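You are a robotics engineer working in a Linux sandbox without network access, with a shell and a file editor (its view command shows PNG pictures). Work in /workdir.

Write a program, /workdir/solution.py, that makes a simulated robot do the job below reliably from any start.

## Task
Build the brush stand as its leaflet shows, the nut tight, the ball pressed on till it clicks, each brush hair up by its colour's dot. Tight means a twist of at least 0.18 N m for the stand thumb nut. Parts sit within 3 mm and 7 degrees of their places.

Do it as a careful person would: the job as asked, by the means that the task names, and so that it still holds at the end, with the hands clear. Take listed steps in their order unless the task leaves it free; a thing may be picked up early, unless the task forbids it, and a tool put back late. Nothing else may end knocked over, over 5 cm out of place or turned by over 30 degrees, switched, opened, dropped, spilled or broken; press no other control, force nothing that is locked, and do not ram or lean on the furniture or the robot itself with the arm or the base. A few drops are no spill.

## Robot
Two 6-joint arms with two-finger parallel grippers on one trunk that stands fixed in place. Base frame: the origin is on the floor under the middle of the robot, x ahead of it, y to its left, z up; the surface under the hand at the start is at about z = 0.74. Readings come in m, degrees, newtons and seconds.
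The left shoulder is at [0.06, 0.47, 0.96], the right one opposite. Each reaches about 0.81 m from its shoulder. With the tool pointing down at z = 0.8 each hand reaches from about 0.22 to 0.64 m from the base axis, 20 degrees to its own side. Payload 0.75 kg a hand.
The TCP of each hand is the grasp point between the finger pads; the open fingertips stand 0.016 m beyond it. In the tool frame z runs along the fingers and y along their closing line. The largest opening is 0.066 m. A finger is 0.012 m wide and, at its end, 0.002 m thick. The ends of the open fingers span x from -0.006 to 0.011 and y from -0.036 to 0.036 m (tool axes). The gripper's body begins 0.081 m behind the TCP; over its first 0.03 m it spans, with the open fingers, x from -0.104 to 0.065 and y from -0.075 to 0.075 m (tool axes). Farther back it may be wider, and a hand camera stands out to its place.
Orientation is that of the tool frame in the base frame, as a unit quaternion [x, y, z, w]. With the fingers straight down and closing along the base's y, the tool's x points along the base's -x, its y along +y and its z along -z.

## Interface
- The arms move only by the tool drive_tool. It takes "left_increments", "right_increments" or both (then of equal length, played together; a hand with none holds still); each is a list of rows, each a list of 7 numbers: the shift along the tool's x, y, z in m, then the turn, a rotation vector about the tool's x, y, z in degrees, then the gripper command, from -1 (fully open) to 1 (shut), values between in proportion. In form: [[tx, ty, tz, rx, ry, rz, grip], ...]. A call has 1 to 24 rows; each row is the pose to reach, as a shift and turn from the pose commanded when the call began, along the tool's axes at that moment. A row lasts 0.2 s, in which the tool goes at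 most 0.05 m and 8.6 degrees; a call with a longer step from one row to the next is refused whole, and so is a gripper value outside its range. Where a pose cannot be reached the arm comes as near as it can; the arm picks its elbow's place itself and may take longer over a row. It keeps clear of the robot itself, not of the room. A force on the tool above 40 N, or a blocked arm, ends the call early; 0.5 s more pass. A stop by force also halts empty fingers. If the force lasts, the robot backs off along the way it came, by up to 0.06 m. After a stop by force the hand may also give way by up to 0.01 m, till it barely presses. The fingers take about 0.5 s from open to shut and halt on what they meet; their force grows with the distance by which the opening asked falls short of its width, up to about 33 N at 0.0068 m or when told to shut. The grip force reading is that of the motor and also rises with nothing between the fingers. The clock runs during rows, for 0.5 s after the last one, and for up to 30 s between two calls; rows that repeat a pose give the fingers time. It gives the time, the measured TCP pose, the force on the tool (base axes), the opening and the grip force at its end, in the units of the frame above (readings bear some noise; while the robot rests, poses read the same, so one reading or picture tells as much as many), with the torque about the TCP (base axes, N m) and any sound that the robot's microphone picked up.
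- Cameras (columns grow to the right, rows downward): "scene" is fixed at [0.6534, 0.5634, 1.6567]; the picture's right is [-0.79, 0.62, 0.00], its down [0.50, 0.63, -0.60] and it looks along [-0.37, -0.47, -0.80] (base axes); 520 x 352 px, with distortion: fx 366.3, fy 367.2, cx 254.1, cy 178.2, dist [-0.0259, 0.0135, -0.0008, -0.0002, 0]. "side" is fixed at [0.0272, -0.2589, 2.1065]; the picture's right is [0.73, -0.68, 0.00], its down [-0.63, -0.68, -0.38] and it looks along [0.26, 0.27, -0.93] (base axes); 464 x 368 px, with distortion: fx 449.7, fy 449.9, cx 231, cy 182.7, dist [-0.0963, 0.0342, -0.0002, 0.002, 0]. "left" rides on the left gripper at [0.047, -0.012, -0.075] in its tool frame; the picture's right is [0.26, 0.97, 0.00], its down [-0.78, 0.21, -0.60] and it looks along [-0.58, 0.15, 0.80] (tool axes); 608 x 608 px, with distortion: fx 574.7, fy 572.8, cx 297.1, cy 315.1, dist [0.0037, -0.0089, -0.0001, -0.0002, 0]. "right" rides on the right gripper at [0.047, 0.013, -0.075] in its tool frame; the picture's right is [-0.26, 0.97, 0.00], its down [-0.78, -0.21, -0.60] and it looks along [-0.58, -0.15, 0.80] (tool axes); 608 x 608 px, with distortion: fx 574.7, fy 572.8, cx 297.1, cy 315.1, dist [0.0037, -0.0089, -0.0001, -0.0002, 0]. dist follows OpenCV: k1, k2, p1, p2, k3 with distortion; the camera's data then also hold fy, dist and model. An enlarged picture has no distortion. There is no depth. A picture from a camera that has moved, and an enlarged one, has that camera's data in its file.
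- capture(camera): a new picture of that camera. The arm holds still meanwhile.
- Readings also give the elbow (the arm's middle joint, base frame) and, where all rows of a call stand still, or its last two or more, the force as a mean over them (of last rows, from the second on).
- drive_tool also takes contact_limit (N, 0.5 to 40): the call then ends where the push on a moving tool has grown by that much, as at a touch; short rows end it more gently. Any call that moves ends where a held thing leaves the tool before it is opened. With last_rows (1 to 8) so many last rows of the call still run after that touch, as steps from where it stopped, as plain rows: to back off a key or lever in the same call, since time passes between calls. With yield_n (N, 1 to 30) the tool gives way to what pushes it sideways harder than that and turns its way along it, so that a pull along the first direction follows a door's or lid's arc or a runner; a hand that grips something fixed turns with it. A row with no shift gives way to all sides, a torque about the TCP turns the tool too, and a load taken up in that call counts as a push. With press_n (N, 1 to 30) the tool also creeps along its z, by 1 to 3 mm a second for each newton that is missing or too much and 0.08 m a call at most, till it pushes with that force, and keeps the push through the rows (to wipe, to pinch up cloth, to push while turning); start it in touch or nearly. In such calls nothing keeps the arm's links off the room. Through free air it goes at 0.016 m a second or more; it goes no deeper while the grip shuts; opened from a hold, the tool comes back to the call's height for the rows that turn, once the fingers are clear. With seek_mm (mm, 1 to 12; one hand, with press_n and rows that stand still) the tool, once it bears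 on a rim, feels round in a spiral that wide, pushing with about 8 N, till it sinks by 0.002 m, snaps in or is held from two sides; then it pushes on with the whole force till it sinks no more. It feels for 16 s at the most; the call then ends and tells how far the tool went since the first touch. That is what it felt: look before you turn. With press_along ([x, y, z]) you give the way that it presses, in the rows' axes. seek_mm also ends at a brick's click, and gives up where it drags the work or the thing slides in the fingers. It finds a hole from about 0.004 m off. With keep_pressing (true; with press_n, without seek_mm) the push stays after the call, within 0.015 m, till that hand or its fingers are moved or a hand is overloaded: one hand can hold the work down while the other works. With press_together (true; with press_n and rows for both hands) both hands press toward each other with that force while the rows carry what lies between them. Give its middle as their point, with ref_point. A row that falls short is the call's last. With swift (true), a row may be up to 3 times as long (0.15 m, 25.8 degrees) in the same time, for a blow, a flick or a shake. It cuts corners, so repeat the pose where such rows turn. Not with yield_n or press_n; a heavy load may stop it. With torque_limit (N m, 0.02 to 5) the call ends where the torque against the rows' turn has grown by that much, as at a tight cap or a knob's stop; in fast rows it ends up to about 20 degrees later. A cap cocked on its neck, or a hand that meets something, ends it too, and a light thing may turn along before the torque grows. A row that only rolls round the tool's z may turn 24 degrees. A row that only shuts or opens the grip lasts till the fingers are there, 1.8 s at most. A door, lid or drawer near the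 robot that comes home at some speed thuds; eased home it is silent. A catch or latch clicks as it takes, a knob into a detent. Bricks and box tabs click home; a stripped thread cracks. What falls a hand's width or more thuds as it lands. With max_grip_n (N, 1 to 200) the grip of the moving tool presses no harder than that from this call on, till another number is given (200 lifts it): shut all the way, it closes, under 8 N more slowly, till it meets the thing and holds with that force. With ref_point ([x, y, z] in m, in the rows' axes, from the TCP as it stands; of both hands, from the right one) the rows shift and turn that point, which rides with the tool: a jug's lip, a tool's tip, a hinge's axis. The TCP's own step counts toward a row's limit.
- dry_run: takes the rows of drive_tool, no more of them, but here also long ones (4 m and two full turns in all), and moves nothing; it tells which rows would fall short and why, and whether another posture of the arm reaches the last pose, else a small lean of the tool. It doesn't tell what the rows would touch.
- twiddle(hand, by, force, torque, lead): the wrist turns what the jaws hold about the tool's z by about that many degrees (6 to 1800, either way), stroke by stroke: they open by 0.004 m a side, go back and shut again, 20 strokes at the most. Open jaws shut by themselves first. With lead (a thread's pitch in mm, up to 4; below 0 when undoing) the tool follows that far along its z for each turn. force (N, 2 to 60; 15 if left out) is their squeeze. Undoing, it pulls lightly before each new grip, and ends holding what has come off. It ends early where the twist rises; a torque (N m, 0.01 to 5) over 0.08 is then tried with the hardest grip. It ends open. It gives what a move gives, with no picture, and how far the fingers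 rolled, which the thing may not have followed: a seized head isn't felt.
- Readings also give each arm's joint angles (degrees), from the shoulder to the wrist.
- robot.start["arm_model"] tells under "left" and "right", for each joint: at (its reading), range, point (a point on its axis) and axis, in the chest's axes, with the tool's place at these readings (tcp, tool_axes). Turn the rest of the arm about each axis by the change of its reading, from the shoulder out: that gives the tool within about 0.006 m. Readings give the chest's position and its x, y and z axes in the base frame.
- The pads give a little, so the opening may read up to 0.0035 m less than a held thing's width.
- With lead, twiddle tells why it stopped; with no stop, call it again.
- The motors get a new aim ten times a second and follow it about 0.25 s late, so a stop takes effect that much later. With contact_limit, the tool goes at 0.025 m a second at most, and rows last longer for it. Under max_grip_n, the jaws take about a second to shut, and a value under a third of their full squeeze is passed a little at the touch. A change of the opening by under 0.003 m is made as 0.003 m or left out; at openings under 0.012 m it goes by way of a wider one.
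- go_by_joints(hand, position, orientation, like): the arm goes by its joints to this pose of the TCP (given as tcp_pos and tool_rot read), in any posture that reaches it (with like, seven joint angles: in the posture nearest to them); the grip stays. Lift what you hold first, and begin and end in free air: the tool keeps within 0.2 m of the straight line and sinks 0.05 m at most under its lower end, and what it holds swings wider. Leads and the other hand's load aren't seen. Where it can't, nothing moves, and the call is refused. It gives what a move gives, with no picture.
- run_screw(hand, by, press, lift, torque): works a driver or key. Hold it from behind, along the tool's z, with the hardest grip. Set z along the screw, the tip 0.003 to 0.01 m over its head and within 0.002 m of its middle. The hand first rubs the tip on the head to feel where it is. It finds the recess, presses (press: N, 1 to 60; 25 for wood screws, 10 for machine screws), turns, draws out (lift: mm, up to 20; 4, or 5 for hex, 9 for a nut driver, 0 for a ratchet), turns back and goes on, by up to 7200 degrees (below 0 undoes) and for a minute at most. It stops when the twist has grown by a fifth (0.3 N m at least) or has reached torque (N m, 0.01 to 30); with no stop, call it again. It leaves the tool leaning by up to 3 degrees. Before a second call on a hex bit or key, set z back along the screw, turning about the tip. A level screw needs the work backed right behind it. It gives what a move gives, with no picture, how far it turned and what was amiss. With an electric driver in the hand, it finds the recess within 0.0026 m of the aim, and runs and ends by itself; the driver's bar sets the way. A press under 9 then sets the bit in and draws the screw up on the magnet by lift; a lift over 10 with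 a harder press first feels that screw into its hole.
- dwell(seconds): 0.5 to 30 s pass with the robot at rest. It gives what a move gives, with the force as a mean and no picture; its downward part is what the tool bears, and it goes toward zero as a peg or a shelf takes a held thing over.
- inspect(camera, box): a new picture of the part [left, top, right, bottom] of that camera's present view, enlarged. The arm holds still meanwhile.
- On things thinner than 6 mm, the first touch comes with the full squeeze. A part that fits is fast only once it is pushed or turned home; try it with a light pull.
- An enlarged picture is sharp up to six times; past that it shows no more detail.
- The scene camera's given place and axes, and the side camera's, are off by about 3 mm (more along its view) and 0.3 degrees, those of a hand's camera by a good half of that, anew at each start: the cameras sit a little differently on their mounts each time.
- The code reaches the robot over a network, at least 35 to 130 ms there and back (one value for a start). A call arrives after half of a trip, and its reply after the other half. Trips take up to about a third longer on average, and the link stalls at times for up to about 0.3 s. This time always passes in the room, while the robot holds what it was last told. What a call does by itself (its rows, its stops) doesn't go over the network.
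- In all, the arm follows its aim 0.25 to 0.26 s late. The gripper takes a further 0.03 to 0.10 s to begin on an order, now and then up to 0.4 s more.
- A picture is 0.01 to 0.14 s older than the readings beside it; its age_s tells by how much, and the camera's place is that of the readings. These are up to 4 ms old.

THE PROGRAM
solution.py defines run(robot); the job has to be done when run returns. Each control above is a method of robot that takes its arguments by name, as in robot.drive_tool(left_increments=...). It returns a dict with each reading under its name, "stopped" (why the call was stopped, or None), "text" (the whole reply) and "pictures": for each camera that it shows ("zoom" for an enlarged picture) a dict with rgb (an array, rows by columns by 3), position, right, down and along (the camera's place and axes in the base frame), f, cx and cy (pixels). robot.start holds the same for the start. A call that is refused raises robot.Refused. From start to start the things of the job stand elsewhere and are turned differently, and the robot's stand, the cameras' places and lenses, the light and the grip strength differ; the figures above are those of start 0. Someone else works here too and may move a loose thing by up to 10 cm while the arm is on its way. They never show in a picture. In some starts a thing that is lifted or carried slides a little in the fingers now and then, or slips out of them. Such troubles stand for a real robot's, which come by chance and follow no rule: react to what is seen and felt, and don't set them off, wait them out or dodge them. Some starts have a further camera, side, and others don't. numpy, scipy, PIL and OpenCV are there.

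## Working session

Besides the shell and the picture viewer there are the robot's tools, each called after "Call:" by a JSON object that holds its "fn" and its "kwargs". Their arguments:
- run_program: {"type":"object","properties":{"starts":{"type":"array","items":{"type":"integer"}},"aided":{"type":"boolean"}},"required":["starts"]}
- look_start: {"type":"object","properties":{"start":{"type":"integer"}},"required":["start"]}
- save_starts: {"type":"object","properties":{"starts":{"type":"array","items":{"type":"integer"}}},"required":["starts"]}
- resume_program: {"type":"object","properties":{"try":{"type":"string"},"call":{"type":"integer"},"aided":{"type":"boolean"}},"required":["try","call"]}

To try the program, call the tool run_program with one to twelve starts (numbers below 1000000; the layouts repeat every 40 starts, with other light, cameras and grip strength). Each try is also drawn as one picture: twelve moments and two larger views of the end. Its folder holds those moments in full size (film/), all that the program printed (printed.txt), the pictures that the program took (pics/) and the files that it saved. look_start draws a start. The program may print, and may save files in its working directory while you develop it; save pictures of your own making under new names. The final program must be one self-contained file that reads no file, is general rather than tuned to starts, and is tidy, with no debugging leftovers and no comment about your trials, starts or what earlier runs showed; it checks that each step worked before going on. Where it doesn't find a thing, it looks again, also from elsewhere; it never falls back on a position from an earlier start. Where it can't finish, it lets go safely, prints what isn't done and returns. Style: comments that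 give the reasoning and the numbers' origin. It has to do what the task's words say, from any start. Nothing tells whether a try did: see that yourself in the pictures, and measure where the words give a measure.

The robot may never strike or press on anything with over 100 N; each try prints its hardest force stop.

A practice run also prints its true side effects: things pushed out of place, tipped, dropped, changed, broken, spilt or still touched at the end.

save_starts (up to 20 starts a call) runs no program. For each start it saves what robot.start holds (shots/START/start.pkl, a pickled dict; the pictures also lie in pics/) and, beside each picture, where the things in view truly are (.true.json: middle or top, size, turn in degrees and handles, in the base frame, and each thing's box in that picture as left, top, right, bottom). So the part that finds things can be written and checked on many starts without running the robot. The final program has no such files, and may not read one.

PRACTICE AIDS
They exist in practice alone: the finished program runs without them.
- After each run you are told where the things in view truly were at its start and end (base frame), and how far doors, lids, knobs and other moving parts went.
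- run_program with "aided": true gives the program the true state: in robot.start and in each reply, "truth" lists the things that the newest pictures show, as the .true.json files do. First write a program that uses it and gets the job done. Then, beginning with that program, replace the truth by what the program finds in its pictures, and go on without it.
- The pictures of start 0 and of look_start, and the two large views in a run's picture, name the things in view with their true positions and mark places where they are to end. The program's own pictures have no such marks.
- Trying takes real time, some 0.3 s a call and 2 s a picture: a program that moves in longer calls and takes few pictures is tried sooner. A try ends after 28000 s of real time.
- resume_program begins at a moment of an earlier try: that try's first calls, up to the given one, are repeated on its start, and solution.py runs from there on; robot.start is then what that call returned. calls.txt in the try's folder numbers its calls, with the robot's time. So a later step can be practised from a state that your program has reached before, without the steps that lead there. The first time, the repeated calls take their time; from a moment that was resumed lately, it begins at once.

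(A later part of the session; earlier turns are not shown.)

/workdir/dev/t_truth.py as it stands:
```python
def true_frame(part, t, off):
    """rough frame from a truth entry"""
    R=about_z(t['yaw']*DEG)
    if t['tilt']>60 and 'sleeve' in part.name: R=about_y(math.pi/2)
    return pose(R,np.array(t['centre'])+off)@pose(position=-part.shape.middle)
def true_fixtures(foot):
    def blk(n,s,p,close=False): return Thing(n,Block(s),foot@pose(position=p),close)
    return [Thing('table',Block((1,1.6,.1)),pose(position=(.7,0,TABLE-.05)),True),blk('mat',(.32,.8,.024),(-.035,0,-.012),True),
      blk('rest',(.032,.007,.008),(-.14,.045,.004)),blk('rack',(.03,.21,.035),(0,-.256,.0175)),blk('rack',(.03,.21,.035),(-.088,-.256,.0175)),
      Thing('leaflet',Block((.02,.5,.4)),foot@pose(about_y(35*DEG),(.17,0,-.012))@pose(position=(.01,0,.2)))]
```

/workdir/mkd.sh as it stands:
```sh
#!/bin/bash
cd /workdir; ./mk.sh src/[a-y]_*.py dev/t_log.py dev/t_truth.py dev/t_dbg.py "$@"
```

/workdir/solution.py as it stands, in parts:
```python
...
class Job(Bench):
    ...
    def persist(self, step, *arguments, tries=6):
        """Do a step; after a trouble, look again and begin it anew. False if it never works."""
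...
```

View /tmp/e1.png

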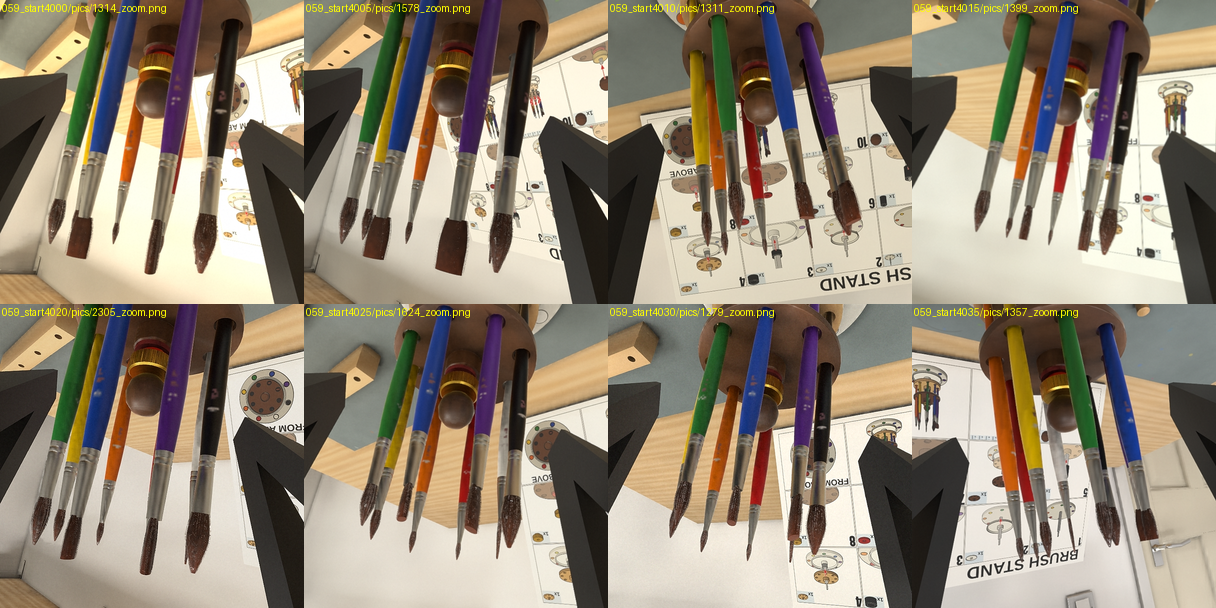

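View /tmp/e4.png

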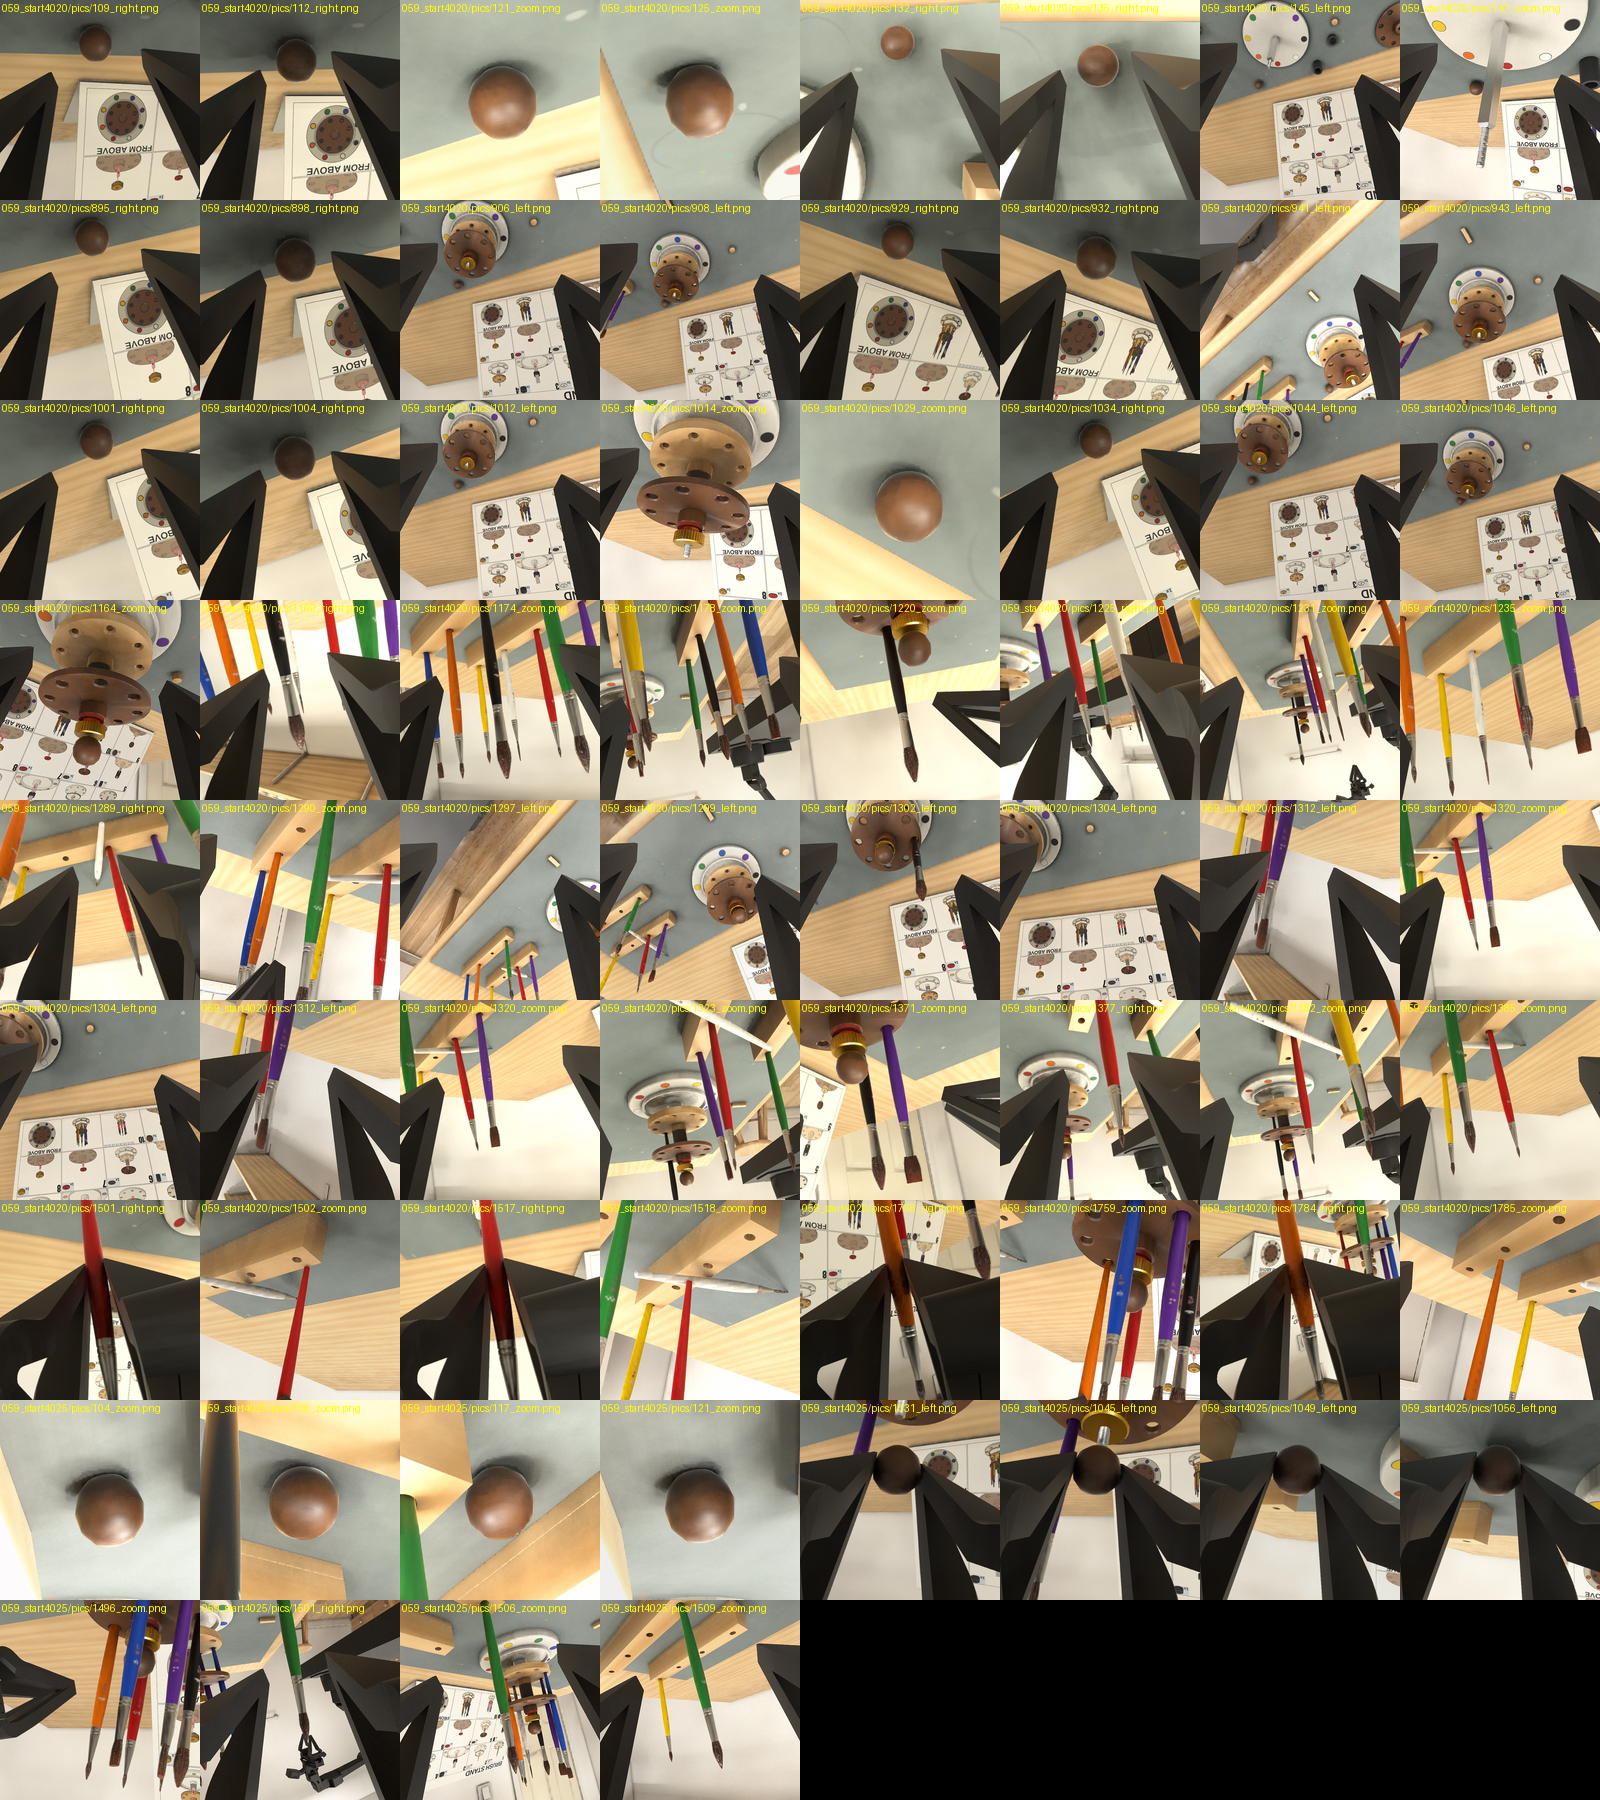

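```bash
cd /workdir && cp solution.py solution_v2.py && rm -rf src_bak_1630 && cp -r src src_bak_1630 && sed -n '88,95p;1232,1250p' runs/059_start4020/calls.txt | tr '\n' ';'; cat > dev/short.py <<'E'
def main(robot):
    job=Job(robot); job.persist(job.survey,tries=3)
    for part in job.stack[3:]: job.persist(job.bring_forward,part,tries=2)
E
./mkd.sh dev/short.py; cat src/b_kinematics.py | sed -n 1,100p
```

```text
88 197.7 s capture;89 198.8 s drive_tool;90 200.8 s drive_tool;91 200.9 s capture;92 202.8 s drive_tool;93 204.4 s dwell;94 206.1 s dwell;95 208.3 s drive_tool;1232 2343.8 s capture;1233 2345.9 s drive_tool;1234 2346.0 s capture;1235 2347.8 s drive_tool;1236 2348.0 s capture;1237 2349.8 s drive_tool;1238 2349.9 s capture;1239 2350.8 s drive_tool;1240 2352.4 s dwell;1241 2354.1 s dwell;1242 2357.4 s drive_tool;1243 2358.3 s go_by_joints;1244 2363.8 s drive_tool;1245 2365.1 s drive_tool;1246 2365.2 s capture;1247 2366.8 s dwell;1248 2368.4 s dwell;1249 2374.1 s drive_tool;1250 2375.3 s drive_tool;# ---------------------------------------------------------------------------
# The arm's kinematics, about its shoulder (lengths and ranges: arm_model)
# ---------------------------------------------------------------------------

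UPPER_ARM = np.array([0.05955, 0.0, 0.3])
FOREARM = 0.3
HAND = 0.1997
WIDEST = 0.066
FINGER_TIP = 16 * MM
FINGER_MIDDLE = 2.7 * MM
# The stretched arm spans 0.606 m; the last 5 mm are left for corrections.
LONGEST_SPAN = 0.601
# The joints' ranges, less the degree by which commands lead. The shoulder sags a degree beyond its command.
# The elbow is kept 10 degrees from straight, where it might fold the wrong way.
LOWEST = np.array([-174, -101, 21, -174, -104, -174]) * DEG
HIGHEST = np.array([174, 71, 175, 174, 125, 174]) * DEG


def about_z(angle):
    c, s = math.cos(angle), math.sin(angle)
    return np.array([[c, -s, 0.0], [s, c, 0.0], [0.0, 0.0, 1.0]])


def about_y(angle):
    c, s = math.cos(angle), math.sin(angle)
    return np.array([[c, 0.0, s], [0.0, 1.0, 0.0], [-s, 0.0, c]])


def links(joints):
    """The tool's pose, the elbow, the wrist and the six joint axes."""
    waist = about_z(joints[0])
    upper = waist @ about_y(joints[1])
    fore = upper @ about_y(joints[2]) @ about_z(joints[3])
    hand = fore @ about_y(joints[4]) @ about_z(joints[5])
    elbow = upper @ UPPER_ARM
    wrist = elbow + FOREARM * fore[:, 2]
    axes = np.array([Z, waist[:, 1], waist[:, 1], fore[:, 2], fore[:, 1], hand[:, 2]])
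    return pose(hand, wrist + HAND * hand[:, 2]), elbow, wrist, axes


def postures(tool):
    """The two elbow-up postures that put the tool at this pose, if it is within reach."""
    x, y, z = tool[:3, 3] - HAND * tool[:3, 2]
    out = math.hypot(x, y)
    span = math.hypot(out, z)
    if span > LONGEST_SPAN or out < 0.07:
        return []
    upper, crook = math.hypot(UPPER_ARM[0], UPPER_ARM[2]), math.atan2(UPPER_ARM[0], UPPER_ARM[2])
    bend = math.acos((span ** 2 - upper ** 2 - FOREARM ** 2) / (2 * upper * FOREARM))
    waist = math.atan2(y, x)
    shoulder = math.atan2(out, z) - math.atan2(FOREARM * math.sin(bend), upper + FOREARM * math.cos(bend)) - crook
    elbow = bend + crook
    rest = (about_z(waist) @ about_y(shoulder + elbow)).T @ tool[:3, :3]
    roll, pitch = math.atan2(rest[1, 2], rest[0, 2]), math.acos(max(-1.0, min(1.0, rest[2, 2])))
    spin = math.atan2(rest[2, 1], -rest[2, 0])
    return np.array([[waist, shoulder, elbow, roll, pitch, spin],
                     [waist, shoulder, elbow, wrap(roll + math.pi), -pitch, wrap(spin + math.pi)]])


def spare(path):
    """The least angle that is left to a joint's stop."""
    return np.minimum(path - LOWEST, HIGHEST - path).min()


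def bent(joints, like):
    """The same posture with the wrist bent by at least 10 degrees, to the side that it has in like."""
    sense = math.copysign(1, like[4])
    return np.r_[joints[:4], sense * max(sense * joints[4], 10 * DEG), joints[5]]


def sparing_wrist(corners):
    """A way through these postures on which only the wrist's pitch moves while the wrist is nearly straight.

    The robot is given poses, and there these don't tell how the forearm is to roll.
    """
    way = [corners[0]]
    for a, b in zip(corners, corners[1:]):
        crossing = [bent(a + (b - a) * a[4] / (a[4] - b[4]), end) for end in (a, b)] if a[4] * b[4] < 0 else []
        for joints in (bent(a, a), *crossing, bent(b, b), b):
            if not np.array_equal(joints, way[-1]):
                way.append(joints)
    return way


def gravity_torques(joints, push=0.0):
    """What the links' weight puts on each joint, in N m, while the fingertips push down with that force.

    The masses are those usual for an arm of this size.
    """
    tool, elbow, wrist, axes = links(joints)
    weights = np.r_[9.81 * np.array([0.0, 0.79, 0.32, 0.41, 0.115, 0.59]), -push]
    middles = np.array([0 * elbow, 0.69 * elbow, elbow + 0.35 * (wrist - elbow), elbow + 0.84 * (wrist - elbow),
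                        *apply(tool, [(0, 0, -0.153), (-0.024, 0, -0.078), (FINGER_MIDDLE, 0, FINGER_TIP)])])
    pivots = np.array([0 * elbow, 0 * elbow, elbow, wrist, wrist, wrist])
    levers = np.array([weights[k:] @ (middles[k:] - pivots[k]) for k in range(6)])
    return axes[:, 1] * levers[:, 0] - axes[:, 0] * levers[:, 1]
```

Call:
{"fn": "run_program", "kwargs": {"starts": [4020,4025,3014], "aided": true}}

```text
start 4020: the program ran to its end; ended at 282 s after 115 calls; force stops 1, the hardest at 40 N; side effects: none; picture: runs/060_start4020/film.png
truly, at the start (base frame, m): brush stand foot middle [0.505, 0.061, 0.825], turned -90.0 degrees; drip dish middle [0.4, 0.236, 0.76], turned -90.0 degrees; short sleeve middle [0.559, 0.181, 0.759], turned 139.0 degrees; socket disc middle [0.416, 0.451, 0.763], turned 30.0 degrees; long sleeve middle [0.61, 0.127, 0.769], turned 38.0 degrees; guide disc middle [0.584, 0.327, 0.761], turned -133.0 degrees; fibre washer middle [0.365, 0.106, 0.761], turned -90.0 degrees; red-handled brush middle [0.507, -0.166, 0.847], turned -90.0 degrees; orange-handled brush middle [0.417, -0.224, 0.847], turned -90.0 degrees; yellow-handled brush middle [0.504, -0.278, 0.847], turned -90.0 degrees; green-handled brush middle [0.417, -0.112, 0.847], turned -90.0 degrees; blue-handled brush middle [0.417, -0.276, 0.847], turned -90.0 degrees; purple-handled brush middle [0.507, -0.112, 0.847], turned -90.0 degrees; black-handled brush middle [0.417, -0.168, 0.847], turned -90.0 degrees; white-handled brush middle [0.505, -0.222, 0.847], turned -90.0 degrees; stand thumb nut middle [0.38, 0.008, 0.759], turned 25.0 degrees
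truly, at the end (base frame, m): brush stand foot middle [0.503, 0.06, 0.825], turned -90.0 degrees; drip dish middle [0.399, 0.235, 0.76], turned -90.0 degrees; short sleeve middle [0.558, 0.179, 0.759], turned 139.0 degrees; socket disc middle [0.415, 0.45, 0.763], turned 29.0 degrees; long sleeve middle [0.608, 0.125, 0.769], turned 38.0 degrees; guide disc middle [0.584, 0.325, 0.761], turned -134.0 degrees; fibre washer middle [0.364, 0.106, 0.761], turned -90.0 degrees; red-handled brush middle [0.5, -0.168, 0.847], turned -90.0 degrees; orange-handled brush middle [0.412, -0.225, 0.847], turned -90.0 degrees; yellow-handled brush middle [0.499, -0.281, 0.847], turned -90.0 degrees; green-handled brush middle [0.41, -0.112, 0.847], turned -90.0 degrees; blue-handled brush middle [0.412, -0.276, 0.847], turned -90.0 degrees; purple-handled brush middle [0.499, -0.114, 0.847], turned -90.0 degrees; black-handled brush middle [0.412, -0.168, 0.847], turned -90.0 degrees; white-handled brush middle [0.499, -0.224, 0.847], turned -90.0 degrees; stand thumb nut middle [0.378, 0.007, 0.759], turned 25.0 degrees
Trouble: something holds the right arm back
Trouble: the ball is not where it should be

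start 4025: the program ran to its end; ended at 160 s after 86 calls; force stops 0; side effects: none; picture: runs/060_start4025/film.png
truly, at the start (base frame, m): brush stand foot middle [0.565, 0.06, 0.825], turned -90.0 degrees; drip dish middle [0.46, 0.235, 0.76], turned -90.0 degrees; short sleeve middle [0.556, 0.396, 0.759], turned -153.0 degrees; socket disc middle [0.451, 0.441, 0.763], turned 101.0 degrees; long sleeve middle [0.582, -0.06, 0.769], turned 31.0 degrees; guide disc middle [0.667, 0.259, 0.761], turned -123.0 degrees; fibre washer middle [0.425, 0.105, 0.761], turned -90.0 degrees; red-handled brush middle [0.567, -0.168, 0.847], turned -90.0 degrees; orange-handled brush middle [0.477, -0.225, 0.847], turned -90.0 degrees; yellow-handled brush middle [0.564, -0.279, 0.847], turned -90.0 degrees; green-handled brush middle [0.477, -0.113, 0.847], turned -90.0 degrees; blue-handled brush middle [0.477, -0.277, 0.847], turned -90.0 degrees; purple-handled brush middle [0.567, -0.113, 0.847], turned -90.0 degrees; black-handled brush middle [0.477, -0.169, 0.847], turned -90.0 degrees; white-handled brush middle [0.565, -0.223, 0.847], turned -90.0 degrees; stand thumb nut middle [0.425, 0.04, 0.759], turned -90.0 degrees
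truly, at the end (base frame, m): brush stand foot middle [0.565, 0.06, 0.825], turned -90.0 degrees; drip dish middle [0.46, 0.235, 0.76], turned -90.0 degrees; short sleeve middle [0.556, 0.396, 0.759], turned -153.0 degrees; socket disc middle [0.451, 0.441, 0.763], turned 101.0 degrees; long sleeve middle [0.582, -0.06, 0.769], turned 31.0 degrees; guide disc middle [0.667, 0.259, 0.761], turned -123.0 degrees; fibre washer middle [0.425, 0.105, 0.761], turned -90.0 degrees; red-handled brush middle [0.567, -0.168, 0.847], turned -90.0 degrees; orange-handled brush middle [0.477, -0.225, 0.847], turned -90.0 degrees; yellow-handled brush middle [0.564, -0.279, 0.847], turned -90.0 degrees; green-handled brush middle [0.477, -0.113, 0.847], turned -90.0 degrees; blue-handled brush middle [0.477, -0.277, 0.847], turned -90.0 degrees; purple-handled brush middle [0.567, -0.113, 0.847], turned -90.0 degrees; black-handled brush middle [0.477, -0.169, 0.847], turned -90.0 degrees; white-handled brush middle [0.565, -0.223, 0.847], turned -90.0 degrees; stand thumb nut middle [0.425, 0.04, 0.759], turned -90.0 degrees

start 3014: the program ran to its end; ended at 107 s after 77 calls; force stops 0; side effects: none; picture: runs/060_start3014/film.png
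truly, at the start (base frame, m): brush stand foot middle [0.565, 0.054, 0.825], turned -89.0 degrees; drip dish middle [0.457, 0.227, 0.76], turned -89.0 degrees; short sleeve middle [0.531, -0.058, 0.759], turned 27.0 degrees; socket disc middle [0.492, 0.46, 0.762], turned -134.0 degrees; long sleeve middle [0.639, 0.161, 0.769], turned -134.0 degrees; guide disc middle [0.627, 0.305, 0.761], turned 38.0 degrees; fibre washer middle [0.424, 0.097, 0.761], turned -89.0 degrees; red-handled brush middle [0.572, -0.172, 0.847], turned -89.0 degrees; orange-handled brush middle [0.483, -0.232, 0.847], turned -89.0 degrees; yellow-handled brush middle [0.572, -0.284, 0.847], turned -89.0 degrees; green-handled brush middle [0.48, -0.12, 0.847], turned -89.0 degrees; blue-handled brush middle [0.484, -0.284, 0.847], turned -89.0 degrees; purple-handled brush middle [0.57, -0.118, 0.847], turned -89.0 degrees; black-handled brush middle [0.481, -0.176, 0.847], turned -89.0 degrees; white-handled brush middle [0.571, -0.229, 0.847], turned -89.0 degrees; stand thumb nut middle [0.425, 0.032, 0.759], turned -89.0 degrees
truly, at the end (base frame, m): brush stand foot middle [0.565, 0.054, 0.825], turned -89.0 degrees; drip dish middle [0.457, 0.227, 0.76], turned -89.0 degrees; short sleeve middle [0.531, -0.058, 0.759], turned 27.0 degrees; socket disc middle [0.492, 0.46, 0.762], turned -134.0 degrees; long sleeve middle [0.639, 0.161, 0.769], turned -134.0 degrees; guide disc middle [0.627, 0.305, 0.761], turned 38.0 degrees; fibre washer middle [0.424, 0.097, 0.761], turned -89.0 degrees; red-handled brush middle [0.572, -0.172, 0.847], turned -89.0 degrees; orange-handled brush middle [0.483, -0.232, 0.847], turned -89.0 degrees; yellow-handled brush middle [0.572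, -0.284, 0.847], turned -89.0 degrees; green-handled brush middle [0.48, -0.12, 0.847], turned -89.0 degrees; blue-handled brush middle [0.484, -0.284, 0.847], turned -89.0 degrees; purple-handled brush middle [0.57, -0.118, 0.847], turned -89.0 degrees; black-handled brush middle [0.481, -0.176, 0.847], turned -89.0 degrees; white-handled brush middle [0.571, -0.229, 0.847], turned -89.0 degrees; stand thumb nut middle [0.425, 0.032, 0.759], turned -89.0 degrees
```

```bash
cd /workdir; ls; ls runs | tail -20; wc -l src/*.py; cmp solution.py solution_v2.py; cat mk.sh mkd.sh; cat dev/short.py
```

```text
__pycache__
bad.sh
dev
ends.sh
last.sh
mk.sh
mkd.sh
mont.py
o.sh
pics
py
r.sh
runs
s2.txt
shots
solution.py
solution_v1.py
solution_v2.py
src
src_bak_0100
src_bak_0400
src_bak_0730
src_bak_0900
src_bak_1040
src_bak_1300
src_bak_1630
src_bak_2100
start0
summ.py
summ.txt
057_start237
058_start3004
058_start3009
058_start3014
058_start3019
058_start3024
058_start3029
058_start3034
058_start3039
059_start4000
059_start4005
059_start4010
059_start4015
059_start4020
059_start4025
059_start4030
059_start4035
060_start3014
060_start4020
060_start4025
   118 src/a_geometry.py
    98 src/b_kinematics.py
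   201 src/c_shapes.py
   238 src/d_vision.py
   366 src/e_arm.py
   170 src/f_kit.py
   388 src/g_finding.py
   211 src/h_planning.py
   336 src/i_bench.py
   566 src/j_job.py
     7 src/z_run.py
  2699 total
solution.py solution_v2.py differ: byte 137079, line 2693
#!/bin/bash
cd /workdir; cat "$@" > solution.py; python3 -m py_compile solution.py
#!/bin/bash
cd /workdir; ./mk.sh src/[a-y]_*.py dev/t_log.py dev/t_truth.py dev/t_dbg.py "$@"
def main(robot):
    job=Job(robot); job.persist(job.survey,tries=3)
    for part in job.stack[3:]: job.persist(job.bring_forward,part,tries=2)
```

```bash
cd /workdir; ls runs/060_start4020; cat runs/060_start4020/out.txt | tail -80
```

```text
calls.txt
dbg_0080_confirm.jpg
dbg_0083_confirm.jpg
dbg_0085_confirm.jpg
dbg_0089_measure.jpg
dbg_0092_measure.jpg
dbg_0100_confirm.jpg
dbg_0103_confirm.jpg
dbg_0105_confirm.jpg
dbg_0111_BAD.jpg
film
film.png
log.pkl
out.txt
pics
printed.txt
solution.py
[77] FIND cpu 30 missing [] []
[77] survey [504.68  58.31]
[77] PLAN long sleeve left slant 25   strain 0.4 0.0 crowd 0.0 0.0  cpu 0
[77] PLAN guide disc left slant 25   strain 0.1 0.0 crowd 0.0 0.1  cpu 0
[77] PLAN washer left slant 26   strain 0.3 0.0 crowd 0.0 1.5  cpu 4
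[77] PLAN thumb nut left slant 26   strain 0.0 0.0 crowd 0.0 0.0  cpu 0
[77] PLAN LAST RESORT ball right askew 0.06 strain 1.0 crowd 3.0 cpu 12
[85]  confirm ball True 0.68 lean 0 at [101, -106, 10] cpu 3
[85] PLAN LAST RESORT ball right askew 0.07 strain 1.1 crowd 2.9 cpu 13
[85] PLAN ball left slant 35   strain 0.2 0.0 crowd 0.0 0.7  cpu 2
[89]   measure 1.00/90 lean 0 at [102, -106, 9] h -138.2
[92]   measure 0.92/180 lean 0 at [102, -106, 9] h -137.6
[93] TROUBLE in approach : something holds the right arm back [0.92, 0.92]
[96] DONE recover
[96] PLAN LAST RESORT ball right askew -0.04 strain 1.0 crowd 2.9 cpu 12
[105]  confirm ball True 0.65 lean 0 at [101, -106, 10] cpu 4
[105] PLAN LAST RESORT ball right askew 0.07 strain 1.1 crowd 3.0 cpu 12
[105] PLAN ball left slant 35   strain 0.2 0.1 crowd 0.0 0.7  cpu 2
[111] TROUBLE in measure : the ball is not where it should be [0.1, 0.06]
[115] STOPPED drive_tool stopped in row 6 (right hand): the force on the tool passed its limit at 40 N (the readings are from after the stop); the commanded pose is now the measured one
[115] TROUBLE in let_go : stopped in row 6 (right hand): the force on the tool passed its limit at 40 N (the readings are from after the stop); the commanded pose is now the measured one []
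[115] DONE recover
```

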